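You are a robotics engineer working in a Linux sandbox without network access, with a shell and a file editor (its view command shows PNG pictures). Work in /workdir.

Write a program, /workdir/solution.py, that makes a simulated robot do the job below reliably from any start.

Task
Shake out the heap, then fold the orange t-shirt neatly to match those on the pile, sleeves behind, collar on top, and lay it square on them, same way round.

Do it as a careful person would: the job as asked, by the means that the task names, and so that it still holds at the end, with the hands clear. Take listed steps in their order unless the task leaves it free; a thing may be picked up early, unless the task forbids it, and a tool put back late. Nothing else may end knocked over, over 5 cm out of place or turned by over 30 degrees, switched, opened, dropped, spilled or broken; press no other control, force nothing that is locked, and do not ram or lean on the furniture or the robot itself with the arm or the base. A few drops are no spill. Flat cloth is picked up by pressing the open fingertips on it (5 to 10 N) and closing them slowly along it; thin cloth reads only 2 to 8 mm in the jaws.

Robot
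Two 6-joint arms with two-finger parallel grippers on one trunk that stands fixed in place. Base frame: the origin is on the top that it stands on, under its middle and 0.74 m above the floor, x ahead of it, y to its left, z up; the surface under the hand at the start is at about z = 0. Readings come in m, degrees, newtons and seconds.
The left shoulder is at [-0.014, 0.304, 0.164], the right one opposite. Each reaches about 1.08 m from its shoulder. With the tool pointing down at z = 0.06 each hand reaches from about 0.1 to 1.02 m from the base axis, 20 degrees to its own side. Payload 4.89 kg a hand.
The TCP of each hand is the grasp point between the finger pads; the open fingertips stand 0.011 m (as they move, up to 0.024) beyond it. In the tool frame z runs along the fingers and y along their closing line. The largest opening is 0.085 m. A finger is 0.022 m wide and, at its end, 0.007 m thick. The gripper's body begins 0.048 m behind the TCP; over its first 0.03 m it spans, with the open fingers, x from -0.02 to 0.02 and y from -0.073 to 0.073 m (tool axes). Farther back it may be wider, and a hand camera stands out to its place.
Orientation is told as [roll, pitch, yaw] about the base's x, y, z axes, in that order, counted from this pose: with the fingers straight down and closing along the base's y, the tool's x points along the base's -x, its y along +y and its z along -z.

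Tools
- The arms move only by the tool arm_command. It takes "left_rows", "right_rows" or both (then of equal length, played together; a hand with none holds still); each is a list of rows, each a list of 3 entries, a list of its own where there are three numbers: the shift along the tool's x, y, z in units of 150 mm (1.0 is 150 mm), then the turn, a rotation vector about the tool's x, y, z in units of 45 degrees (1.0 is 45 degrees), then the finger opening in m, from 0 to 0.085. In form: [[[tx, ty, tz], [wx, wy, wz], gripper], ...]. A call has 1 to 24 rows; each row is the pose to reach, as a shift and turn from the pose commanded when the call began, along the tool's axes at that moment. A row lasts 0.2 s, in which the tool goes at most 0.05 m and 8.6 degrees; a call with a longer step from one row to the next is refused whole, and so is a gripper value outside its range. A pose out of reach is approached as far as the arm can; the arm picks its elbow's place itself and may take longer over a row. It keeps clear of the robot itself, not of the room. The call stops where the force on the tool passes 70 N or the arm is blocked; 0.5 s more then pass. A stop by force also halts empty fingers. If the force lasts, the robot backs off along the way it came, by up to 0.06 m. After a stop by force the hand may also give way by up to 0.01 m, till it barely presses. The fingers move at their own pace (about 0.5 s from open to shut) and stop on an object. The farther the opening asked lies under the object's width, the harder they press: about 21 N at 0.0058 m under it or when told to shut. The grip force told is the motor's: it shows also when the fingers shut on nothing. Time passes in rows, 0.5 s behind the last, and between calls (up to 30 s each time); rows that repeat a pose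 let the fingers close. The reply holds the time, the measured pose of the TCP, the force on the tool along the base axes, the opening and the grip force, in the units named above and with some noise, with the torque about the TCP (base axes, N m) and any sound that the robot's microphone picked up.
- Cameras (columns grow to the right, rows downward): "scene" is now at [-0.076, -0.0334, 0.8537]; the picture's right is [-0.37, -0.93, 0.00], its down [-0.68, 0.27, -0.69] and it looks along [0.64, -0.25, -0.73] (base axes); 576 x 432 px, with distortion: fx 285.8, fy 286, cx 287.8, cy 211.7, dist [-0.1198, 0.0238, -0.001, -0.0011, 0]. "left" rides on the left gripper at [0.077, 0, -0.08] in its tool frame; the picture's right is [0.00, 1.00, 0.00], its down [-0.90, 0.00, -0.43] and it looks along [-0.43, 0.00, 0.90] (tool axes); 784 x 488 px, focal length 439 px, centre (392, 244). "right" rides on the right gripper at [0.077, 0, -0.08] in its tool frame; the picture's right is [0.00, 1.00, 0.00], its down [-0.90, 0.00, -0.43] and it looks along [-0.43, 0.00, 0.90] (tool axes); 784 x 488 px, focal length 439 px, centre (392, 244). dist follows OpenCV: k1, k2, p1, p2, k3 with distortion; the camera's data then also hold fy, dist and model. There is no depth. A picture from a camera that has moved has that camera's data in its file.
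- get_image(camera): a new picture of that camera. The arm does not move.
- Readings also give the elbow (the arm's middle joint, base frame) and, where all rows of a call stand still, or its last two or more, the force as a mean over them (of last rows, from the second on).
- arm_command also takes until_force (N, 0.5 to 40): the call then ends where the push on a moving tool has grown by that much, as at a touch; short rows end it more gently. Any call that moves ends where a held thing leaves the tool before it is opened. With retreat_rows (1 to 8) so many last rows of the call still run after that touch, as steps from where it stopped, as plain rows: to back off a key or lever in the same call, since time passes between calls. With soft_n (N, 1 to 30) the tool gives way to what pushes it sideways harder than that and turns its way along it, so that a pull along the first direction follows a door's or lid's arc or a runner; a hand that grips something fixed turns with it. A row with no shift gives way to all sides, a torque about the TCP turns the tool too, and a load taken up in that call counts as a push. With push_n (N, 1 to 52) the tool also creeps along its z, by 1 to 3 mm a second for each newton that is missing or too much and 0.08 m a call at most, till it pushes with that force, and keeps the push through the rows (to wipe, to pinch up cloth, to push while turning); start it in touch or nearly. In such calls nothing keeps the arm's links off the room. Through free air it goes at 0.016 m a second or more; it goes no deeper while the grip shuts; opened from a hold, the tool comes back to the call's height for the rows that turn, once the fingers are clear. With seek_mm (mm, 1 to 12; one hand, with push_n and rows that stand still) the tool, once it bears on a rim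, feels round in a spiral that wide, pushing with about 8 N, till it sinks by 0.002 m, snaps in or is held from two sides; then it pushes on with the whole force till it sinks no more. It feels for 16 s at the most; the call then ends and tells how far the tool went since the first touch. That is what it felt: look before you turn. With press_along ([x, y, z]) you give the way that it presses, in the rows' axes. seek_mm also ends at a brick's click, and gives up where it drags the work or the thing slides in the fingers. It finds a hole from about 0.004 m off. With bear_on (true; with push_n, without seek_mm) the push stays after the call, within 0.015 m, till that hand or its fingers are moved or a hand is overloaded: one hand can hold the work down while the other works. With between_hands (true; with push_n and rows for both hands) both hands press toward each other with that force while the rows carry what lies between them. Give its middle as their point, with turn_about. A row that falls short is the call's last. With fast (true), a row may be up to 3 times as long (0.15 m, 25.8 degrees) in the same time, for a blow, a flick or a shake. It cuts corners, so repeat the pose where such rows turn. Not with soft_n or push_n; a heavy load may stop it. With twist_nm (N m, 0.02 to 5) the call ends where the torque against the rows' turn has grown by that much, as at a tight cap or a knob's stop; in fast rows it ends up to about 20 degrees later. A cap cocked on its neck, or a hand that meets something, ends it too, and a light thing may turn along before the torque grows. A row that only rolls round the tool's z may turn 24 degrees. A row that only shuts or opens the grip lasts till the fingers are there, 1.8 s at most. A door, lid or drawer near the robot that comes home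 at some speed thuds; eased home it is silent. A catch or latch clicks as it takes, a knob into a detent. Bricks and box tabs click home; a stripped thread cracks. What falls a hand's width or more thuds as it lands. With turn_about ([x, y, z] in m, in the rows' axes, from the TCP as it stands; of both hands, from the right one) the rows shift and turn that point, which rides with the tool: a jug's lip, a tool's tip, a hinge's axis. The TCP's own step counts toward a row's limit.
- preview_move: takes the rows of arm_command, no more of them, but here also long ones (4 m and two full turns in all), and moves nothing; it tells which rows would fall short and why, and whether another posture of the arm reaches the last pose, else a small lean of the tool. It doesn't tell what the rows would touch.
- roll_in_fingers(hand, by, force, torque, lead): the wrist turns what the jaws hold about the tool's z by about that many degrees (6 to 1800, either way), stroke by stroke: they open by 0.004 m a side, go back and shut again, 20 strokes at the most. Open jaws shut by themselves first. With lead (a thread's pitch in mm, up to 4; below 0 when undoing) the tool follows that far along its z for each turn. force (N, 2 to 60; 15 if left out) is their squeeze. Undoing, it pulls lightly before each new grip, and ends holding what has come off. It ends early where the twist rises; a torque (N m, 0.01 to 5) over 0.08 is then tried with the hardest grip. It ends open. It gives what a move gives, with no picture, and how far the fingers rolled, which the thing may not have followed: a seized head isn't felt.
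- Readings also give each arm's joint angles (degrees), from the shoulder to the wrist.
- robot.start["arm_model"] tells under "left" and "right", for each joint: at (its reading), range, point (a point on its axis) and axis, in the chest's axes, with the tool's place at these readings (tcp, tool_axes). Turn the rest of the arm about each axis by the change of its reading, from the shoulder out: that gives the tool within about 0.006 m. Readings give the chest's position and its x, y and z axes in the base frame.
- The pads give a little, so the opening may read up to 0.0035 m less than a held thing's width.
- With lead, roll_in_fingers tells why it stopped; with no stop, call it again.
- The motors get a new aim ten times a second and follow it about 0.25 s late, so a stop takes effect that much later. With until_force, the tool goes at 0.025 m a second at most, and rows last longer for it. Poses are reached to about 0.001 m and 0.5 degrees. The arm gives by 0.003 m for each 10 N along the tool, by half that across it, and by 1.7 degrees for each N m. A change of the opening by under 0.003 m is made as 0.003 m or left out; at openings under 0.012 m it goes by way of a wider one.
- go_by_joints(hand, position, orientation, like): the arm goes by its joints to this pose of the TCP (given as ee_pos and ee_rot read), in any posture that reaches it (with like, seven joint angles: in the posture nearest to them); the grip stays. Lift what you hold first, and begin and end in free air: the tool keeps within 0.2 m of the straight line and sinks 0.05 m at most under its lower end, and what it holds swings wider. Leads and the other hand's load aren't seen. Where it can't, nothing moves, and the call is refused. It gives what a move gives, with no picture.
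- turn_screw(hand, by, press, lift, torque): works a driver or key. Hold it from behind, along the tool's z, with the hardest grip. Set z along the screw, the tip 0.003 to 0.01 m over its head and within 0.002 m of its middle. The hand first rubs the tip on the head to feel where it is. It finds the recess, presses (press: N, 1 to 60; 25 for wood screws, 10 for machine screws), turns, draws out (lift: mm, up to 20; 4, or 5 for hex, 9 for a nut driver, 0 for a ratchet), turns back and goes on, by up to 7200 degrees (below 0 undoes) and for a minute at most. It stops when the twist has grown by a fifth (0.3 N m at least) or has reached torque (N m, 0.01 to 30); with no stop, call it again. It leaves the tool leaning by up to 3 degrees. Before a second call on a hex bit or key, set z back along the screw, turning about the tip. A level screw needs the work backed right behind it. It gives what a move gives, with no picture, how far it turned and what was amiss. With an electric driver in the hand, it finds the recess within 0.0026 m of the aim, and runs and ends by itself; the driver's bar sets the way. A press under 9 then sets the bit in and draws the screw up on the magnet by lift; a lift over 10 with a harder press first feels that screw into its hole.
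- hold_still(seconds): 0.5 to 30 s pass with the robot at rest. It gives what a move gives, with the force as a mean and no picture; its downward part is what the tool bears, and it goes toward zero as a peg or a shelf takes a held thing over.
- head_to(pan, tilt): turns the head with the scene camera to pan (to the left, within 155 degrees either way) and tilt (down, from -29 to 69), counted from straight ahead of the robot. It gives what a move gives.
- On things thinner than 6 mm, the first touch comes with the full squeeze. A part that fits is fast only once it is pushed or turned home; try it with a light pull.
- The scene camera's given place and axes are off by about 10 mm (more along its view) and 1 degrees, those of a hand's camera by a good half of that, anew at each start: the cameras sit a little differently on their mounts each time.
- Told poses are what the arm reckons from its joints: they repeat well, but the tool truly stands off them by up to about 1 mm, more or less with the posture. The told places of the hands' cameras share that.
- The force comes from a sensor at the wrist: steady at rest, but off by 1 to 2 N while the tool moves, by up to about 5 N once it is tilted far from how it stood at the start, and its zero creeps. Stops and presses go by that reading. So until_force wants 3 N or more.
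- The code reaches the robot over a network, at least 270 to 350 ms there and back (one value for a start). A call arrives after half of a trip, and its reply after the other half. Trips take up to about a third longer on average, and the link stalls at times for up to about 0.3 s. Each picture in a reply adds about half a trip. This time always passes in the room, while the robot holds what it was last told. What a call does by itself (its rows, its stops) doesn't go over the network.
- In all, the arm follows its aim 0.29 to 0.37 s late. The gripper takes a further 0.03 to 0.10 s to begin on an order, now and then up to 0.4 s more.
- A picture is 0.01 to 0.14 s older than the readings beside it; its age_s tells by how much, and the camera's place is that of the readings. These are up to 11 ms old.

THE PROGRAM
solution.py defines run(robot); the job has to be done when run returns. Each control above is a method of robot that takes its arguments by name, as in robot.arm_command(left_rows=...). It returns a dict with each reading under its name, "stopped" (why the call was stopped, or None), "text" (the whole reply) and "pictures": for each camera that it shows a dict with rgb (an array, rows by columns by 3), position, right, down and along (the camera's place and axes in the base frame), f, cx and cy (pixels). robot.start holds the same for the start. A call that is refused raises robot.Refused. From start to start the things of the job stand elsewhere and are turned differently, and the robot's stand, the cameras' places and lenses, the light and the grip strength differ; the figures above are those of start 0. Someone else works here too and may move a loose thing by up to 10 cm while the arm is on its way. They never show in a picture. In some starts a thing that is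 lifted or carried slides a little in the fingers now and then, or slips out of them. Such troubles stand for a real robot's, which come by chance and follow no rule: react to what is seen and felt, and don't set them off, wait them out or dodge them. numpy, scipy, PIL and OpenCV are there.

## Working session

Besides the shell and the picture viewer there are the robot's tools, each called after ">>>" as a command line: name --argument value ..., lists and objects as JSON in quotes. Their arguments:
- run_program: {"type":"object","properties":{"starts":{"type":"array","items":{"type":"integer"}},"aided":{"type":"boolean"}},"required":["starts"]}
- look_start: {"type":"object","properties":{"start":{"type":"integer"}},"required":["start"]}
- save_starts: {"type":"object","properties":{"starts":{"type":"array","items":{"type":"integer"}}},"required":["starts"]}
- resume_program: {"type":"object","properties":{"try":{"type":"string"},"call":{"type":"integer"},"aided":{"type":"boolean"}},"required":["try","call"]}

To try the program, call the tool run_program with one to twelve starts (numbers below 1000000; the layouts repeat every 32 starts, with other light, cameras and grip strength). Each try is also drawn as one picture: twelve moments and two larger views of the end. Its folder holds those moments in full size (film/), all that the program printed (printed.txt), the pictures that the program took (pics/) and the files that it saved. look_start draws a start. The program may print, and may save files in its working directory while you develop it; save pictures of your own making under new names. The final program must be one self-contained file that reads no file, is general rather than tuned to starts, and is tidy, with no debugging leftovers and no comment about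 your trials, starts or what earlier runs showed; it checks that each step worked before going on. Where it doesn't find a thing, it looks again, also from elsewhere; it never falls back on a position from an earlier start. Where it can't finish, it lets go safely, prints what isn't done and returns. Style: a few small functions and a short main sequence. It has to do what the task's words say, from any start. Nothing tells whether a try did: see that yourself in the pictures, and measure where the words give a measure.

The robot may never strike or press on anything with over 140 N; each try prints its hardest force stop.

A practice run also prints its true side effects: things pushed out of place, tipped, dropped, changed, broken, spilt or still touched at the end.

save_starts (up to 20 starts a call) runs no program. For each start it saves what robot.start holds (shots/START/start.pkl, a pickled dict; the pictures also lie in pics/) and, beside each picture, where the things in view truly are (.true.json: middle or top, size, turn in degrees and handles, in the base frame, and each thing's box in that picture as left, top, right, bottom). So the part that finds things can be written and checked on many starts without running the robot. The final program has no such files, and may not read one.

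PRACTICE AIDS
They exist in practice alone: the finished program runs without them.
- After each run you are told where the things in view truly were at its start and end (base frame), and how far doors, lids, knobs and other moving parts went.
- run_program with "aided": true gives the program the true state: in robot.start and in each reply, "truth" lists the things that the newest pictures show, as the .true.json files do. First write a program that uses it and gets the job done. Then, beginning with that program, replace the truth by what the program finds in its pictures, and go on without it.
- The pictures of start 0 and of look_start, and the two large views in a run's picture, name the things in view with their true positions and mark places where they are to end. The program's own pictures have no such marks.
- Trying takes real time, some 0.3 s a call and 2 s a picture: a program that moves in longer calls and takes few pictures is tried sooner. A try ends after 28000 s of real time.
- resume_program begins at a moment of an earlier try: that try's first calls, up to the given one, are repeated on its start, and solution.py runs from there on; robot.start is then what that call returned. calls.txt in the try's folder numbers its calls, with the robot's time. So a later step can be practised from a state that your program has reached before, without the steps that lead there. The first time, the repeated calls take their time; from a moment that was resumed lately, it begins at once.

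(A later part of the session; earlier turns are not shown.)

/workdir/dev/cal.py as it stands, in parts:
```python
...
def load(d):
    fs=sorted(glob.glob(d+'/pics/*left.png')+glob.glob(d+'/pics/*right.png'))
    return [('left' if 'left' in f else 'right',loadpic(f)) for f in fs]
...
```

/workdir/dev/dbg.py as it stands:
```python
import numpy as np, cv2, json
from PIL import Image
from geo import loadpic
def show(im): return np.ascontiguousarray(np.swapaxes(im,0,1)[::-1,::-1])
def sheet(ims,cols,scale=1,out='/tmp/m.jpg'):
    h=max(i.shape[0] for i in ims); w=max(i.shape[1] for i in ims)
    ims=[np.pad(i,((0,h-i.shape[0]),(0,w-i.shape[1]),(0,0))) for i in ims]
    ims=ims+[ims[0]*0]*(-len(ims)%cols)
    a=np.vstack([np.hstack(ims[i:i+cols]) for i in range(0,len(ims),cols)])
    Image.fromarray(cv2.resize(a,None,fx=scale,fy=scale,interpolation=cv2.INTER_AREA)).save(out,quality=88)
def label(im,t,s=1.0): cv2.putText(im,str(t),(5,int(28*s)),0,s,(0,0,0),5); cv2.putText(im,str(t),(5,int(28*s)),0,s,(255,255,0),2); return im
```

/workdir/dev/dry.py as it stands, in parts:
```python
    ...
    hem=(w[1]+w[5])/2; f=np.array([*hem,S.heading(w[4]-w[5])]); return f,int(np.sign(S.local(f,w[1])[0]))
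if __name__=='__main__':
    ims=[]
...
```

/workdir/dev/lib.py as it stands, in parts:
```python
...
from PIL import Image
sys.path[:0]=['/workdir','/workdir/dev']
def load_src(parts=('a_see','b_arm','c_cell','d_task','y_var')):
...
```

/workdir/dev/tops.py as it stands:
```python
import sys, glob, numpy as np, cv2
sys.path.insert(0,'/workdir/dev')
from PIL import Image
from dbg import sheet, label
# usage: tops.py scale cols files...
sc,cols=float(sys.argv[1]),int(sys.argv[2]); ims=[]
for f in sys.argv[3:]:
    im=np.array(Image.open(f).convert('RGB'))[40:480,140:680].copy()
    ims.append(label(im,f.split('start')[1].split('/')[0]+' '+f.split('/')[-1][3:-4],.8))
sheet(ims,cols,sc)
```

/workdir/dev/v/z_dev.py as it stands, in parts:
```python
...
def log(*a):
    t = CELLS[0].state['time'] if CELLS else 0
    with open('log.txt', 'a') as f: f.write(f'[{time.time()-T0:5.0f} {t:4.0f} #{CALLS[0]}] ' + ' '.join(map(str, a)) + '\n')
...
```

>>> run_program --starts '[64,65,66,67,68,74,75,70,76,83,85,80]'

```text
start 64: the program ran to its end; ended at 202 s after 60 calls; force stops 0; side effects: none; picture: runs/009_start64/film.png
truly, at the start (base frame, m): orange t-shirt middle [0.45, -0.391, 0.002], its own corners (two of the hem, then the upper outer ends) [[0.502, -0.705, 0.002], [0.762, -0.449, 0.003], [0.557, -0.109, 0.003], [0.165, -0.494, 0.003]], the middle of its top edge [0.293, -0.232, 0.002], 100% lying open; folded orange t-shirt middle [0.253, 0.147, 0.031], turned 135.0 degrees; folded orange t-shirt middle [0.249, 0.139, 0.01], turned 132.0 degrees
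truly, at the end (base frame, m): orange t-shirt middle [0.45, -0.391, 0.002], its own corners (two of the hem, then the upper outer ends) [[0.502, -0.705, 0.002], [0.762, -0.449, 0.003], [0.557, -0.109, 0.003], [0.165, -0.494, 0.003]], the middle of its top edge [0.293, -0.232, 0.002], 100% lying open; folded orange t-shirt middle [0.253, 0.147, 0.031], turned 135.0 degrees; folded orange t-shirt middle [0.249, 0.139, 0.01], turned 132.0 degrees
looking again: the shirt has been moved
looking again: the shirt has been moved
looking again: the shirt has been moved
starting again: the shirt has been moved
looking again: the shirt has been moved
looking again: the shirt has been moved
looking again: the shirt has been moved
starting again: the shirt has been moved

start 65: the program ran to its end; ended at 205 s after 60 calls; force stops 0; side effects: none; picture: runs/009_start65/film.png
truly, at the start (base frame, m): orange t-shirt middle [0.456, -0.384, 0.002], its own corners (two of the hem, then the upper outer ends) [[0.507, -0.697, 0.002], [0.768, -0.442, 0.003], [0.564, -0.101, 0.003], [0.171, -0.485, 0.003]], the middle of its top edge [0.3, -0.223, 0.002], 100% lying open; folded orange t-shirt middle [0.248, 0.115, 0.031], turned 140.0 degrees; folded orange t-shirt middle [0.245, 0.101, 0.01], turned 137.0 degrees
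truly, at the end (base frame, m): orange t-shirt middle [0.456, -0.384, 0.002], its own corners (two of the hem, then the upper outer ends) [[0.507, -0.697, 0.002], [0.768, -0.442, 0.003], [0.564, -0.101, 0.003], [0.171, -0.485, 0.003]], the middle of its top edge [0.3, -0.223, 0.002], 100% lying open; folded orange t-shirt middle [0.248, 0.115, 0.031], turned 140.0 degrees; folded orange t-shirt middle [0.245, 0.101, 0.01], turned 137.0 degrees
looking again: the shirt has been moved
looking again: the shirt has been moved
looking again: the shirt has been moved
starting again: the shirt has been moved
looking again: the shirt has been moved
looking again: the shirt has been moved
looking again: the shirt has been moved
starting again: the shirt has been moved

start 66: the program ran to its end; ended at 145 s after 55 calls; force stops 2, the hardest at 88 N; side effects: none; picture: runs/009_start66/film.png
truly, at the start (base frame, m): orange t-shirt middle [0.452, -0.32, 0.002], its own corners (two of the hem, then the upper outer ends) [[0.504, -0.633, 0.002], [0.764, -0.377, 0.003], [0.559, -0.037, 0.003], [0.167, -0.422, 0.003]], the middle of its top edge [0.295, -0.16, 0.002], 100% lying open; folded orange t-shirt middle [0.257, 0.182, 0.031], turned 142.0 degrees; folded orange t-shirt middle [0.256, 0.166, 0.01], turned 140.0 degrees
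truly, at the end (base frame, m): orange t-shirt middle [0.236, -0.155, 0.013], its own corners (two of the hem, then the upper outer ends) [[0.19, -0.275, 0.01], [0.141, -0.19, 0.015], [0.227, -0.19, 0.009], [0.325, -0.168, 0.009]], the middle of its top edge [0.155, -0.251, 0.002], 29% lying open; folded orange t-shirt middle [0.257, 0.182, 0.031], turned 142.0 degrees; folded orange t-shirt middle [0.256, 0.166, 0.01], turned 140.0 degrees
starting again: a hand met something
starting again: a hand met something

start 67: the program ran to its end; ended at 168 s after 64 calls; force stops 0; side effects: none; picture: runs/009_start67/film.png
truly, at the start (base frame, m): orange t-shirt middle [0.457, -0.311, 0.002], its own corners (two of the hem, then the upper outer ends) [[0.513, -0.623, 0.002], [0.77, -0.364, 0.003], [0.56, -0.027, 0.003], [0.174, -0.416, 0.003]], the middle of its top edge [0.298, -0.153, 0.002], 100% lying open; folded orange t-shirt middle [0.254, 0.175, 0.031], turned 137.0 degrees; folded orange t-shirt middle [0.252, 0.165, 0.01], turned 135.0 degrees
truly, at the end (base frame, m): orange t-shirt middle [0.26, 0.181, 0.051], its own corners (two of the hem, then the upper outer ends) [[0.244, 0.078, 0.052], [0.155, 0.153, 0.05], [0.181, 0.14, 0.048], [0.202, 0.151, 0.047]], the middle of its top edge [0.176, 0.078, 0.038], 33% lying open; folded orange t-shirt middle [0.252, 0.165, 0.01], turned 135.0 degrees

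start 68: the program ran to its end; ended at 173 s after 63 calls; force stops 0; side effects: none; picture: runs/009_start68/film.png
truly, at the start (base frame, m): orange t-shirt middle [0.477, -0.295, 0.002], its own corners (two of the hem, then the upper outer ends) [[0.533, -0.608, 0.002], [0.789, -0.349, 0.003], [0.58, -0.011, 0.003], [0.193, -0.401, 0.003]], the middle of its top edge [0.318, -0.138, 0.002], 100% lying open
truly, at the end (base frame, m): orange t-shirt middle [0.261, 0.185, 0.054], its own corners (two of the hem, then the upper outer ends) [[0.228, 0.097, 0.053], [0.126, 0.165, 0.05], [0.231, 0.272, 0.051], [0.268, 0.117, 0.05]], the middle of its top edge [0.171, 0.1, 0.038], 31% lying open; folded orange t-shirt middle [0.269, 0.187, 0.031], turned 133.0 degrees; folded orange t-shirt middle [0.264, 0.179, 0.01], turned 131.0 degrees

start 74: the program ran to its end; ended at 237 s after 103 calls; force stops 0; side effects: none; picture: runs/009_start74/film.png
truly, at the start (base frame, m): orange t-shirt middle [0.453, -0.311, 0.002], its own corners (two of the hem, then the upper outer ends) [[0.508, -0.623, 0.002], [0.765, -0.365, 0.003], [0.556, -0.027, 0.003], [0.169, -0.416, 0.003]], the middle of its top edge [0.294, -0.153, 0.002], 100% lying open; folded orange t-shirt middle [0.282, 0.173, 0.031], turned 129.0 degrees; folded orange t-shirt middle [0.273, 0.169, 0.01], turned 126.0 degrees
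truly, at the end (base frame, m): orange t-shirt middle [0.378, -0.046, 0.006], its own corners (two of the hem, then the upper outer ends) [[0.209, -0.248, 0.018], [0.164, -0.167, 0.017], [0.507, 0.011, 0.005], [0.439, 0.037, 0.026]], the middle of its top edge [0.56, 0.077, 0.002], 55% lying open
looking again: the fingers found no cloth
looking again: the fingers found no cloth
looking again: the fingers found no cloth

start 75: the program ran to its end; ended at 243 s after 89 calls; force stops 0; side effects: none; picture: runs/009_start75/film.png
truly, at the start (base frame, m): orange t-shirt middle [0.46, -0.304, 0.002], its own corners (two of the hem, then the upper outer ends) [[0.522, -0.615, 0.002], [0.773, -0.35, 0.003], [0.556, -0.018, 0.003], [0.179, -0.416, 0.003]], the middle of its top edge [0.297, -0.15, 0.002], 100% lying open; folded orange t-shirt middle [0.255, 0.205, 0.031], turned 142.0 degrees
truly, at the end (base frame, m): orange t-shirt middle [0.428, -0.201, 0.007], its own corners (two of the hem, then the upper outer ends) [[0.392, -0.444, 0.01], [0.645, -0.359, 0.005], [0.602, 0.014, 0.006], [0.142, -0.197, 0.006]], the middle of its top edge [0.343, -0.035, 0.008], 80% lying open
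starting again: the shirt did not come down flat

start 70: the program ran to its end; ended at 247 s after 89 calls; force stops 0; side effects: none; picture: runs/009_start70/film.png
truly, at the start (base frame, m): orange t-shirt middle [0.456, -0.112, 0.035], its own corners (two of the hem, then the upper outer ends) [[0.394, -0.164, 0.002], [0.438, -0.099, 0.002], [0.536, -0.168, 0.001], [0.361, -0.102, 0.004]], the middle of its top edge [0.55, -0.094, 0.001], 17% lying open; folded orange t-shirt middle [0.213, 0.223, 0.031], turned 131.0 degrees; folded orange t-shirt middle [0.206, 0.217, 0.01], turned 128.0 degrees
truly, at the end (base frame, m): orange t-shirt middle [0.431, -0.176, 0.004], its own corners (two of the hem, then the upper outer ends) [[0.325, -0.327, 0.002], [0.551, -0.432, 0.002], [0.695, -0.096, 0.019], [0.186, -0.031, 0.01]], the middle of its top edge [0.456, 0.034, 0.002], 90% lying open

start 76: the program ran to its end; ended at 222 s after 85 calls; force stops 0; side effects: none; picture: runs/009_start76/film.png
truly, at the start (base frame, m): orange t-shirt middle [0.478, -0.162, 0.038], its own corners (two of the hem, then the upper outer ends) [[0.423, -0.125, 0.002], [0.476, -0.135, 0.002], [0.558, -0.234, 0.001], [0.417, -0.204, 0.001]], the middle of its top edge [0.5, -0.197, 0.052], 16% lying open; folded orange t-shirt middle [0.247, 0.208, 0.031], turned 141.0 degrees; folded orange t-shirt middle [0.245, 0.193, 0.01], turned 139.0 degrees
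truly, at the end (base frame, m): orange t-shirt middle [0.561, -0.358, 0.019], its own corners (two of the hem, then the upper outer ends) [[0.518, -0.537, 0.003], [0.464, -0.551, 0.002], [0.499, -0.255, 0.001], [0.517, -0.358, 0.001]], the middle of its top edge [0.673, -0.18, 0.002], 32% lying open

start 83: the program ran to its end; ended at 240 s after 86 calls; force stops 0; side effects: none; picture: runs/009_start83/film.png
truly, at the start (base frame, m): orange t-shirt middle [0.456, -0.135, 0.035], its own corners (two of the hem, then the upper outer ends) [[0.518, -0.083, 0.002], [0.474, -0.148, 0.002], [0.376, -0.079, 0.001], [0.551, -0.145, 0.004]], the middle of its top edge [0.362, -0.153, 0.001], 17% lying open; folded orange t-shirt middle [0.228, 0.21, 0.031], turned 146.0 degrees; folded orange t-shirt middle [0.229, 0.194, 0.01], turned 144.0 degrees
truly, at the end (base frame, m): orange t-shirt middle [0.428, -0.14, 0.007], its own corners (two of the hem, then the upper outer ends) [[0.549, -0.37, 0.006], [0.349, -0.378, 0.002], [0.214, -0.108, 0.002], [0.412, -0.02, 0.024]], the middle of its top edge [0.424, 0.08, 0.003], 76% lying open

start 85: the program ran to its end; ended at 237 s after 88 calls; force stops 0; side effects: none; picture: runs/009_start85/film.png
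truly, at the start (base frame, m): orange t-shirt middle [0.434, -0.085, 0.038], its own corners (two of the hem, then the upper outer ends) [[0.489, -0.122, 0.002], [0.436, -0.112, 0.002], [0.354, -0.013, 0.001], [0.495, -0.043, 0.001]], the middle of its top edge [0.412, -0.05, 0.052], 16% lying open
truly, at the end (base frame, m): orange t-shirt middle [0.501, -0.047, 0.009], its own corners (two of the hem, then the upper outer ends) [[0.728, -0.077, 0.001], [0.723, -0.068, 0.028], [0.413, -0.285, 0.002], [0.473, 0.19, 0.007]], the middle of its top edge [0.295, -0.03, 0.002], 65% lying open

start 80: the program ran to its end; ended at 238 s after 87 calls; force stops 0; side effects: none; picture: runs/009_start80/film.png
truly, at the start (base frame, m): orange t-shirt middle [0.423, -0.253, 0.038], its own corners (two of the hem, then the upper outer ends) [[0.411, -0.187, 0.002], [0.441, -0.232, 0.002], [0.429, -0.36, 0.001], [0.351, -0.239, 0.001]], the middle of its top edge [0.414, -0.293, 0.052], 16% lying open; folded orange t-shirt middle [0.518, 0.147, 0.031], turned 82.0 degrees; folded orange t-shirt middle [0.508, 0.151, 0.01], turned 79.0 degrees
truly, at the end (base frame, m): orange t-shirt middle [0.323, -0.143, 0.018], its own corners (two of the hem, then the upper outer ends) [[0.191, -0.209, 0.002], [0.321, -0.126, 0.002], [0.606, -0.135, 0.009], [0.148, -0.09, 0.005]], the middle of its top edge [0.345, -0.079, 0.015], 32% lying open
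trying again: the shirt has been moved
```

```bash
cd /workdir; cat > dev/lg.sh <<'EOF'
#!/bin/sh
# usage: lg.sh RUN pattern starts...
r=$1; p=$2; shift; shift
for s in "$@"; do echo "== $s"; grep -E "$p" /workdir/runs/${r}_start$s/log.txt | sed 's/approached as far as the arm can//g; s/  */ /g' | cut -c1-${W:-250}; done
EOF
sh dev/lg.sh 009 '!!|call|>>|release|rectangle|match|pinch' 66 67 68 74; python3 dev/tops.py 0.6 4 runs/009_start{67,68}/top0[3467]*.png runs/009_start66/top0[345]*.png runs/009_start74/top0[34578]*.png
```

```text
== 66
[ 50 25 #12] rectangle ([0.257 0.18 0.88 ], [0.206 0.228]) 
[ 58 28 #15] match (1.000, [ 0.635 -0.501 2.352]) 
[ 59 28 #15] match (1.000, [ 0.632 -0.504 2.343]) 
[ 59 28 #15] >> turn_over
[ 492 63 #23] pinch l[ 0.406 -0.09 0.002][-47. 0. 0.] F[ 0. -1. 7.] w0.0045 r[ 0.708 -0.407 0.004][-47. -17. 17.] F[1. 2. 8.] w0.0035
[ 811 75 #26] release l[0.458 0.14 0.014][-140. -1. 1.] F[-0. -1. 0.] w0.004 r[ 0.118 -0.151 0.014][-139. 22. -4.] F[ 1. -0. 2.] w0.0032
[ 850 78 #28] >> fold_side
[ 863 86 #32] match (0.933, [ 0.155 -0.239 0.7 ]) 
[ 905 99 #37] pinch l[ 0.601 -0.198 0.003][40. -0. 0.] F[-1. 2. 7.] w0.0029 r[ 0.271 -0.357 0.005][40. 14. 12.] F[ 1. -2. 9.] w0.0019
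[ 995 103 #38] release l[0.422 0.015 0.012][ 40. -26. 31.] F[-0. -1. 2.] w0.0029 r[ 0.208 -0.28 0.013][ 41. -20. 40.] F[ 1. -0. 3.] w0.0019
[ 1049 107 #40] >> fold_across
[ 1062 114 #44] match (0.882, [ 0.152 -0.229 0.704]) 
[ 1118 131 #50] pinch l[0.564 0.022 0.007][-50. 12. -14.] F[ 1. -1. 6.] w0.0019 r[0.448 0.128 0.008][130. -15. 17.] F[-1. -0. 6.] w0.0019
[ 1221 137 #51] release l[ 0.211 -0.275 0.024][-50. 17. -8.] F[1. 0. 0.] w0.0019 r[ 0.109 -0.157 0.023][130. -22. 9.] F[1. 0. 0.] w0.0016
[ 1273 141 #53] >> lay_on_pile
[ 1276 144 #54] call: stopped in row 9 (left hand): the force on the tool passed its limit at 84 N (the readings are from after the stop) (hand on the other arm); the commanded pose is now the measured one model 0.014 k51 l[ 0.214 -0.17 0.212][-45. 2
[ 1276 144 #54] !! look_down a hand met something
[ 1276 144 #54] !! lay_on_pile a hand met something
[ 1278 145 #55] call: stopped in row 5 (left hand): the force on the tool passed its limit at 88 N (the readings are from after the stop) (hand on the other arm); the commanded pose is now the measured one model 0.013 k52 l[ 0.237 -0.167 0.244][-27. 
[ 1278 145 #55] !! look a hand met something
== 67
[ 42 23 #11] rectangle ([0.254 0.171 0.802], [0.206 0.226]) 
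[ 50 26 #14] match (1.000, [ 0.643 -0.491 2.368]) 
[ 50 26 #14] match (1.000, [ 0.641 -0.494 2.359]) 
[ 50 26 #14] >> turn_over
[ 310 50 #19] pinch l[ 0.404 -0.084 0.002][-46. 0. 0.] F[0. 0. 7.] w0.0044 r[ 0.72 -0.4 0.007][-46. -19. 19.] F[-2. -0. 7.] w0.0041
[ 692 63 #23] release l[0.459 0.128 0.014][-144. -0. -0.] F[ 0. -0. -0.] w0.0031 r[ 0.098 -0.138 0.015][-144. 30. -8.] F[1. 0. 0.] w0.0031
[ 738 67 #25] >> fold_side
[ 755 76 #29] match (0.967, [ 0.147 -0.226 0.634]) 
[ 815 89 #34] pinch l[ 0.599 -0.214 0.003][36. -0. 0.] F[-1. 1. 8.] w0.0027 r[ 0.259 -0.351 0.005][36. 17. 12.] F[1. 2. 7.] w0.0031
[ 877 92 #35] release l[0.43 0.011 0.012][ 36. -24. 32.] F[ 0. -1. 1.] w0.0027 r[ 0.199 -0.269 0.012][ 36. -18. 38.] F[-2. -0. 2.] w0.0027
[ 913 96 #37] >> fold_across
[ 926 104 #41] match (0.853, [ 0.141 -0.221 0.65 ]) 
[ 998 117 #46] pinch l[0.451 0.121 0.005][37. -7. 10.] F[-0. 0. 6.] w0.0044 r[0.563 0.007 0.004][ 37. 7. -10.] F[0. 0. 6.] w0.0027
[ 1100 122 #47] release l[ 0.098 -0.143 0.026][37. -0. 26.] F[ 2. -1. 2.] w0.0044 r[ 0.197 -0.272 0.022][38. 22. -1.] F[-0. 2. 1.] w0.0027
[ 1171 126 #49] >> lay_on_pile
[ 1178 130 #51] rectangle ([0.251 0.171 0.811], [0.202 0.227]) 
[ 1183 134 #53] rectangle ([ 0.181 -0.183 0.685], [0.215 0.263]) 
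[ 1346 151 #58] pinch l[ 0.218 -0.048 0.01 ][-51. -8. 9.] F[-0. 1. 7.] w0.0065 r[ 0.324 -0.176 0.01 ][129. 7. -9.] F[-0. 0. 8.] w0.0075
[ 1440 156 #59] release l[0.27 0.313 0.059][-44. 16. 25.] F[ 0. -0. 2.] w0.0054 r[0.392 0.196 0.059][137. 29. 14.] F[-0. 0. -0.] w0.0068
[ 1491 167 #64] rectangle ([0.254 0.175 0.793], [0.238 0.251]) 
== 68
[ 43 24 #11] rectangle ([0.269 0.184 0.736], [0.208 0.228]) 
[ 50 27 #14] match (0.986, [ 0.661 -0.477 2.361]) 
[ 50 27 #14] match (1.000, [ 0.657 -0.48 2.355]) 
[ 50 27 #14] >> turn_over
[ 71 41 #15] call: left hand out of reach, : row 21 (row 21: the arm would meet the other arm; short by 0.007 m and 2.0 degrees) model 0.012 k28 l[ 0.247 -0.243 0.138][-42. 9. -3.] F[1. 1. 0.] w0.0851 r[ 0.561 -0.547 0.131][-44. -24. 22.] F[-1. 1. 0.
[ 121 47 #19] pinch l[ 0.242 -0.25 0.008][-44. 28. -26.] F[ 2. -0. 6.] w0.0016 r[ 0.571 -0.552 0.004][-44. -10. 10.] F[-2. 2. 4.] w0.0029
[ 393 59 #22] release l[0.548 0.059 0.014][-79. 0. -0.] F[-0. -0. 1.] w0.0013 r[ 0.633 -0.379 0.016][-79. -5. 5.] F[-1. 1. -1.] w0.0029
[ 441 63 #24] >> fold_side
[ 452 69 #27] match (0.933, [ 0.551 -0.418 1.793]) 
[ 528 85 #33] pinch l[ 0.221 -0.114 0.002][103. 0. -0.] F[2. 0. 6.] w0.0032 r[ 0.385 -0.438 0.002][103. -0. -0.] F[-4. 0. 9.] w0.002
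[ 646 88 #34] release l[ 0.491 -0.054 0.011][102. 39. 9.] F[-0. 0. 1.] w0.0029 r[ 0.483 -0.418 0.012][103. 32. 13.] F[-1. 0. -0.] w0.002
[ 710 92 #36] >> fold_across
[ 724 101 #40] match (0.912, [ 0.569 -0.41 1.782]) 
[ 874 120 #45] pinch l[0.554 0.048 0.002][102. 11. 4.] F[ 0. -0. 6.] w0.0043 r[0.393 0.034 0.003][-78. -12. -2.] F[-2. -1. 6.] w0.002
[ 962 125 #46] release l[ 0.651 -0.378 0.022][102. -14. 15.] F[-1. 0. 1.] w0.004 r[ 0.488 -0.414 0.024][-78. -5. -36.] F[-0. 1. 2.] w0.002
[ 1036 129 #48] >> lay_on_pile
[ 1046 135 #50] rectangle ([0.268 0.184 0.754], [0.208 0.227]) 
[ 1052 139 #52] rectangle ([ 0.555 -0.326 1.642], [0.232 0.219]) 
[ 1208 156 #57] pinch l[ 0.455 -0.239 0.008][ 4. -13. -1.] F[-1. 1. 7.] w0.0056 r[ 0.642 -0.226 0.007][4. 1. 0.] F[-3. -0. 7.] w0.0072
[ 1443 164 #59] release l[0.271 0.317 0.061][-47. 16. 25.] F[ 0. -0. 1.] w0.0043 r[0.4 0.179 0.061][-47. 30. 12.] F[-1. 0. -2.] w0.0068
[ 1491 172 #63] rectangle ([0.257 0.18 0.789], [0.255 0.241]) 
== 74
[ 48 26 #12] rectangle ([0.281 0.172 0.645], [0.208 0.227]) 
[ 57 29 #15] match (1.000, [ 0.636 -0.491 2.363]) 
[ 57 29 #15] match (1.000, [ 0.634 -0.494 2.355]) 
[ 57 29 #15] >> turn_over
[ 452 65 #23] pinch l[ 0.404 -0.079 0.001][-46. -0. 0.] F[-0. -2. 6.] w0.004 r[ 0.706 -0.395 0.006][-46. -17. 18.] F[-2. 1. 6.] w0.0036
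[ 842 77 #27] release l[0.457 0.125 0.014][-139. -1. 1.] F[-1. -1. 0.] w0.0032 r[ 0.118 -0.167 0.014][-139. 22. -1.] F[-1. 0. 2.] w0.0032
[ 883 81 #29] >> fold_side
[ 897 89 #33] match (0.967, [ 0.153 -0.249 0.687]) 
[ 950 102 #38] pinch l[ 0.6 -0.214 0.003][40. 0. 0.] F[-2. 2. 8.] w0.0021 r[ 0.271 -0.369 0.005][39. 16. 13.] F[ 0. -0. 7.] w0.0021
[ 1029 106 #39] release l[0.423 0.002 0.011][ 39. -25. 31.] F[ 1. -0. 2.] w0.0021 r[ 0.207 -0.29 0.013][ 40. -18. 42.] F[-1. 2. 1.] w0.0021
[ 1079 110 #41] >> fold_across
[ 1091 118 #45] match (0.941, [ 0.149 -0.243 0.7 ]) 
[ 1192 136 #52] call: left hand out of reach, : row 2 (row 2: the arm would meet the other arm; short by 0.018 m and 0.0 degrees) model 0.004 k55 l[0.553 0.005 0.022][-50. 14. -16.] F[-0. -0. -2.] w0.0399 r[0.448 0.115 0.006][-50. -11. 13.] F[-2. 1. 
[ 1239 140 #55] call: left hand out of reach, : row 2 (row 2: the arm would meet the other arm; short by 0.015 m and 0.0 degrees) model 0.001 k55 l[ 0.544 -0. 0.038][-50. 14. -16.] F[ 0. 1. -1.] w0.0399 r[0.448 0.115 0.006][-50. -11. 13.] F[-2. 1. 7.
[ 1255 141 #56] call: left hand out of reach, : row 1 (row 1: the arm would meet the other arm; short by 0.015 m and 0.0 degrees) model 0.001 k55 l[0.543 0. 0.038][-50. 14. -16.] F[ 0. 0. -1.] w0.0399 r[0.448 0.115 0.006][-50. -11. 13.] F[-2. 1. 7.] 
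[ 1271 142 #57] call: left hand out of reach, : row 1 (row 1: the arm would meet the other arm; short by 0.015 m and 0.0 degrees) model 0.001 k55 l[0.543 0. 0.038][-50. 14. -16.] F[ 0. 0. -1.] w0.0399 r[0.448 0.115 0.006][-50. -11. 13.] F[-2. 2. 7.] 
[ 1308 145 #59] release l[0.544 0. 0.038][-50. 14. -16.] F[-0. 1. -1.] w0.0399 r[0.448 0.115 0.006][-50. -11. 13.] F[-2. 2. 7.] w0.0023
[ 1347 149 #61] !! pinch the fingers found no cloth
[ 1347 149 #61] !! fold_across the fingers found no cloth
[ 1347 149 #61] >> fold_across
[ 1357 155 #64] match (0.941, [ 0.162 -0.237 0.716]) 
[ 1442 173 #71] call: left hand out of reach, : row 2 (row 2: the arm would meet the other arm; short by 0.012 m and 0.0 degrees) model 0.006 k55 l[0.565 0.015 0.015][-49. 14. -16.] F[-0. 0. -0.] w0.0399 r[0.458 0.124 0.006][-49. -12. 13.] F[-2. 1. 7
[ 1492 177 #74] call: left hand out of reach, : row 2 (row 2: the arm would meet the other arm; short by 0.015 m and 0.0 degrees) model 0.001 k55 l[0.556 0.011 0.031][-49. 14. -16.] F[-0. 0. -1.] w0.0399 r[0.458 0.124 0.006][-49. -12. 13.] F[-2. 1. 7
[ 1504 178 #75] call: left hand out of reach, : row 1 (row 1: the arm would meet the other arm; short by 0.015 m and 0.0 degrees) model 0.001 k55 l[0.556 0.011 0.031][-49. 14. -16.] F[ 0. 0. -1.] w0.0399 r[0.458 0.124 0.006][-49. -12. 13.] F[-2. 1. 7
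[ 1533 181 #77] release l[0.556 0.01 0.03 ][-49. 14. -16.] F[-0. 0. -1.] w0.0399 r[0.458 0.124 0.006][-49. -12. 13.] F[-2. 2. 7.] w0.0023
[ 1575 185 #79] !! pinch the fingers found no cloth
[ 1575 185 #79] !! fold_across the fingers found no cloth
[ 1575 185 #79] >> fold_across
[ 1585 191 #82] match (0.941, [ 0.17 -0.22 0.694]) 
[ 1671 213 #90] call: left hand out of reach, : row 2 (row 2: the arm would meet the other arm; short by 0.013 m and 0.0 degrees) model 0.008 k55 l[0.574 0.024 0.017][-50. 12. -14.] F[ 0. 0. -0.] w0.0399 r[0.466 0.132 0.007][130. -15. 17.] F[-1. 2. 7
[ 1718 217 #93] call: left hand out of reach, : row 2 (row 2: the arm would meet the other arm; short by 0.015 m and 0.0 degrees) model 0.006 k55 l[0.566 0.018 0.033][-50. 12. -15.] F[ 0. 0. -1.] w0.0399 r[0.466 0.132 0.007][130. -15. 17.] F[-1. 2. 7
[ 1728 218 #94] call: left hand out of reach, : row 1 (row 1: the arm would meet the other arm; short by 0.014 m and 0.0 degrees) model 0.006 k55 l[0.566 0.018 0.032][-50. 12. -14.] F[-0. 0. -1.] w0.0399 r[0.466 0.132 0.007][130. -15. 17.] F[-1. 2. 7
[ 1750 221 #96] release l[0.566 0.018 0.031][-50. 12. -14.] F[ 0. 1. -1.] w0.0399 r[0.466 0.132 0.007][130. -15. 17.] F[-1. 2. 7.] w0.0023
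[ 1781 226 #98] !! pinch the fingers found no cloth
[ 1781 226 #98] !! fold_across the fingers found no cloth
[ 1781 226 #98] >> fold_across
[ 1783 227 #99] call: right hand out of reach, : row 2 (row 2: the arm would meet the other arm; short by 0.012 m and 5.0 degrees) model 0.011 k52 l[0.567 0.009 0.177][-42. 12. -13.] F[-0. -0. -1.] w0.0853 r[0.455 0.126 0.143][122. -16. 16.] F[-1. 2.
```

View /tmp/m.jpg

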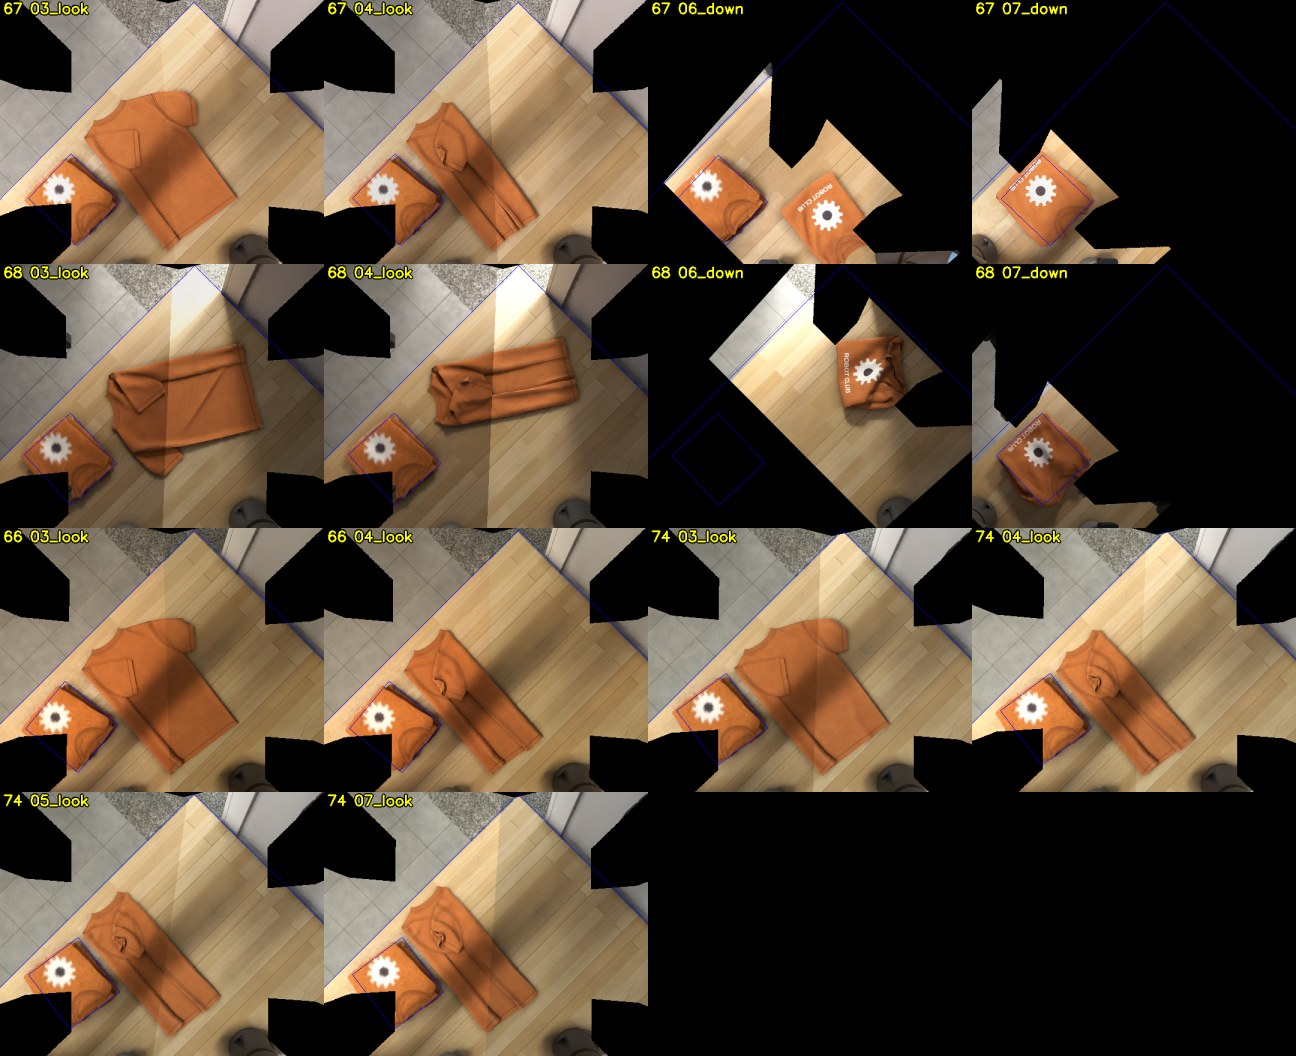

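```bash
cd /workdir; W=420 sh dev/lg.sh 009 'force on' 66;  W=300 sh dev/lg.sh 009 '!!|call|>>|release|match|pinch|aim' 75 | head -24; W=200 sh dev/lg.sh 009 '!!|call|>>|release|match|pinch|aim' 64 | head -9; sed -n '19,24p' runs/009_start66/calls.txt | cut -c1-200; sed -n '49,53p' runs/009_start74/calls.txt | cut -c1-300; ls runs/009_start64/pics | head -30 | tr '\n' ' '
```

```text
== 66
[ 1276 144 #54] call: stopped in row 9 (left hand): the force on the tool passed its limit at 84 N (the readings are from after the stop) (hand on the other arm); the commanded pose is now the measured one model 0.014 k51 l[ 0.214 -0.17 0.212][-45. 25. -6.] F[ 1. -3. -1.] w0.0851 r[ 0.167 -0.191 0.225][ 89. -18. 7.] F[0. 4. 1.] w0.0848
[ 1278 145 #55] call: stopped in row 5 (left hand): the force on the tool passed its limit at 88 N (the readings are from after the stop) (hand on the other arm); the commanded pose is now the measured one model 0.013 k52 l[ 0.237 -0.167 0.244][-27. 24. -7.] F[ 0. -5. -0.] w0.0851 r[ 0.197 -0.184 0.259][ 73. -18. 5.] F[-0. 4. -0.] w0.0848
== 75
[ 57 28 #15] match (1.000, [ 0.647 -0.48 2.387]) 
[ 58 28 #15] match (1.000, [ 0.643 -0.484 2.377]) 
[ 58 28 #15] >> turn_over
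[ 88 43 #18] aim [0.004 0.004] [ 0.004 -0. ]
[ 295 52 #20] pinch l[ 0.408 -0.074 0.001][-45. -0. 0.] F[0. 1. 9.] w0.0036 r[ 0.722 -0.388 0.005][-45. -16. 15.] F[-2. -0. 6.] w0.0036
[ 642 64 #23] release l[0.443 0.131 0.015][-144. -1. 1.] F[ 0. -0. 1.] w0.0032 r[ 0.083 -0.134 0.013][-144. 33. -8.] F[2. 0. 0.] w0.0019
[ 696 67 #25] >> fold_side
[ 710 76 #29] match (0.708, [ 0.123 -0.226 0.631]) 
[ 710 76 #29] !! fold_side the shirt did not come down flat
[ 716 79 #32] match (0.623, [ 0.161 -0.276 0.49 ]) 
[ 716 79 #32] match (0.696, [ 0.167 -0.274 0.988]) 
[ 716 79 #32] >> dangle
[ 725 86 #34] aim [0. 0.] [ 0.004 -0. ]
[ 847 94 #36] pinch l[0.399 0.34 0.42 ][45. 0. -0.] F[-0. -0. 0.] w0.0852 r[ 0.581 -0.2 0.002][-22. -0. 0.] F[ 1. -1. 7.] w0.0048
[ 1028 107 #39] release l[0.4 0.34 0.421][45. 0. -0.] F[-1. -0. 0.] w0.0852 r[ 0.237 -0.71 0.016][-17. -0. 0.] F[0. 1. 0.] w0.0043
[ 1071 115 #44] match (0.522, [ 0.396 -0.696 1.472]) 
[ 1071 115 #44] match (0.391, [ 0.087 -0.654 1.32 ]) 
[ 1071 115 #44] >> dangle
[ 1081 124 #46] aim [0. 0.] [-0. -0.]
[ 1102 128 #48] pinch l[0.401 0.341 0.42 ][45. -0. -0.] F[0. 1. 1.] w0.0852 r[ 0.321 -0.233 0.002][79. 0. -0.] F[-4. -0. 19.] w0.0019
[ 1249 141 #51] release l[0.4 0.34 0.42][45. 0. 0.] F[-0. 0. -0.] w0.0852 r[ 0.675 -0.21 0.015][79. 0. 0.] F[-1. 0. 0.] w0.0019
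[ 1295 152 #57] match (0.565, [ 0.154 -0.135 5.834]) 
[ 1295 152 #57] match (0.449, [ 0.605 -0.313 2.968]) 
== 64
[ 57 28 #15] match (0.913, [ 0.632 -0.577 2.342]) 
[ 58 28 #15] match (0.913, [ 0.631 -0.578 2.348]) 
[ 58 28 #15] >> turn_over
[ 98 43 #18] !! pinch the shirt has been moved
[ 98 43 #18] !! turn_over the shirt has been moved
[ 111 50 #21] match (0.913, [ 0.632 -0.577 2.344]) 
[ 112 50 #21] match (0.913, [ 0.631 -0.578 2.347]) 
[ 112 50 #21] >> turn_over
19 48.3 s arm_command
20 54.3 s arm_command
21 56.0 s arm_command
22 57.4 s arm_command
23 63.3 s arm_command
24 69.2 s arm_command
49 129.7 s arm_command
50 131.7 s arm_command
51 134.3 s arm_command
52 135.6 s arm_command
53 137.0 s arm_command
000_left.json 000_left.png 000_right.json 000_right.png 000_scene.json 000_scene.png 002_left.json 002_left.png 003_right.json 003_right.png 006_left.json 006_left.png 007_right.json 007_right.png 011_left.json 011_left.png 012_right.json 012_right.png 015_left.json 015_left.png 017_left.json 017_left.png 018_right.json 018_right.png 021_left.json 021_left.png 022_right.json 022_right.png 025_left.json 025_left.png 
```

View /workdir/runs/009_start66/film.png

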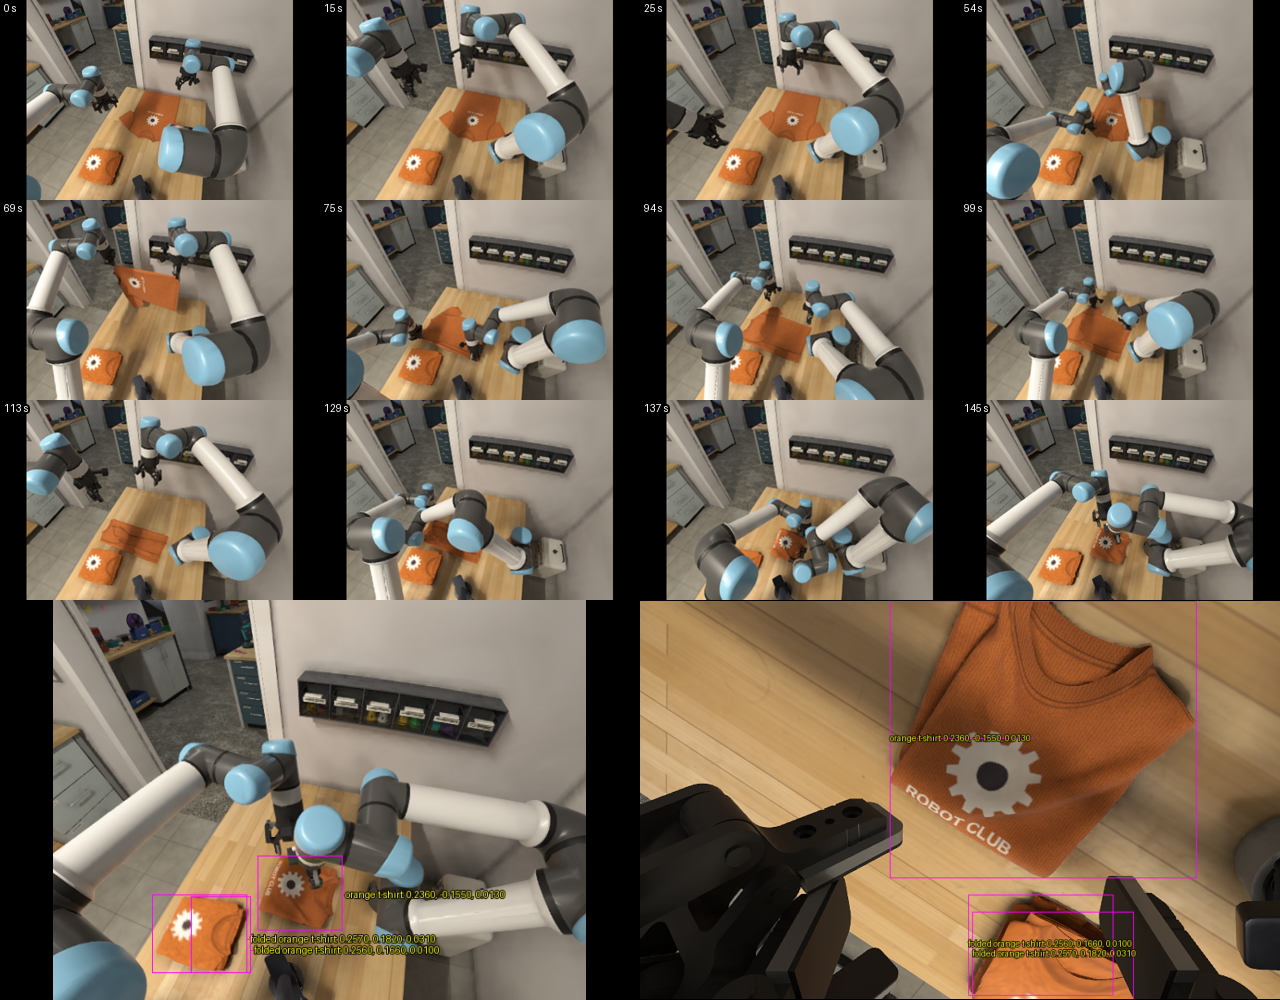

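```bash
cd /workdir; cat > dev/views.py <<'EOF'
import sys, pickle; sys.path.insert(0,'/workdir/dev')
from lib import *
from dbg import sheet, label
# usage: views.py scale cols run:k[:i] | file ...
def view(run,k):
    v=pickle.load(open(f'/workdir/runs/{run}/view{k:02d}.pkl','rb'))
    v['pics']=[dict(p,rgb=cv2.imdecode(p['rgb'],1)) for p in v['pics']]; return v
if __name__=='__main__':
    ims=[]
    for a in sys.argv[3:]:
        if ':' in a:
            r,k,*i=a.split(':'); r=r.replace('_','_start'); k=int(k)
            if k<0: k+=1+len(glob.glob(f'/workdir/runs/{r}/view*.pkl'))
            im=view(r,k)['pics'][int(i[0]) if i else 0]['rgb']
        else: im=cv2.resize(np.array(Image.open(a).convert('RGB')),(784,488))
        ims.append(label(im.copy(),a[-24:],.8))
    sheet(ims,int(sys.argv[2]),float(sys.argv[1]))
EOF
python3 dev/views.py 0.6 3 009_67:6 009_67:7 009_68:6 009_68:7 runs/009_start64/pics/018_right.png runs/009_start64/pics/017_left.png 009_64:2:1 009_75:3:0 009_75:3:1
```

```text
(no output)
```

View /tmp/m.jpg

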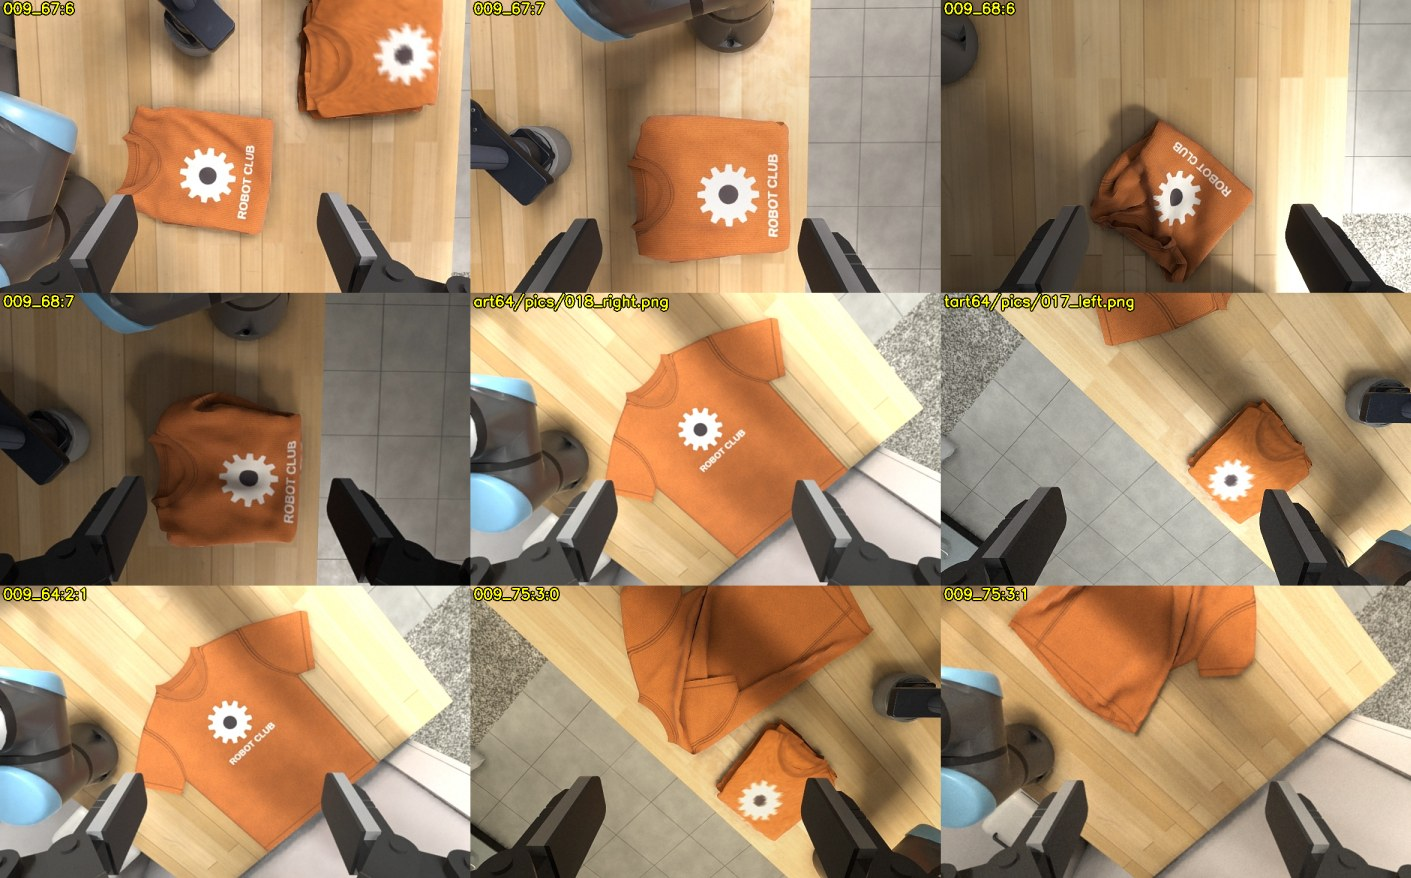

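```bash
cd /workdir; for s in 70 76 83 85 80 75; do echo "$s: $(grep -E '>>|match|!!|call' runs/009_start$s/log.txt | sed -E 's/^\[[^]]*\] //; s/match \(([0-9.]{4}).*/\1/; s/call:.*(model [^ ]* [^ ]*).*/CALL \1/' | tr '\n' ' ')"; done; python3 dev/tops.py 0.42 7 runs/009_start70/top0[3-9]*.png runs/009_start{76,83,85,80}/top0[3-9]*.png; ls runs/009_start{70,76,83,85,80}/top* | wc -l
```

```text
70: 0.34 0.37 >> dangle 0.49 0.47 >> dangle 0.43 0.42 >> spread_by_ends   CALL model 0.031 k42 0.82 0.50 >> spread_by_side 0.53 0.65 >> spread_by_lobe   CALL model 0.019 k42 
76: 0.39 0.39 >> dangle 0.42 0.33 >> dangle 0.29 0.55 >> spread_by_ends   CALL model 0.054 k51 0.56 0.46 >> spread_by_lobe   CALL model 0.046 k29 0.50 0.63 >> dangle 
83: 0.33 0.40 >> dangle 0.43 0.46 >> dangle 0.53 0.40 >> spread_by_ends   CALL model 0.025 k42 0.76 0.72 >> spread_by_side 0.88 0.82 >> turn_over >> fold_side 
85: 0.39 0.42 >> dangle 0.39 0.50 >> dangle 0.42 0.59 >> spread_by_ends   CALL model 0.015 k42 0.44 0.79 >> spread_by_side 0.69 0.68 >> spread_by_lobe 
80: 0.39 0.36 >> dangle 0.46 0.44 >> dangle 0.27 0.42 >> spread_by_ends !! pinch the shirt has been moved !! spread_by_ends the shirt has been moved 0.29 0.34 >> spread_by_lobe >> dangle   CALL model 0.012 k35 0.53 0.49 >> dangle 0.34 0.53 >> dangle 
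75: 1.00 1.00 >> turn_over >> fold_side 0.70 !! fold_side the shirt did not come down flat 0.62 0.69 >> dangle 0.52 0.39 >> dangle 0.56 0.44 >> spread_by_ends 0.49 0.79 >> spread_by_side   CALL model 0.014 k42 
36
```

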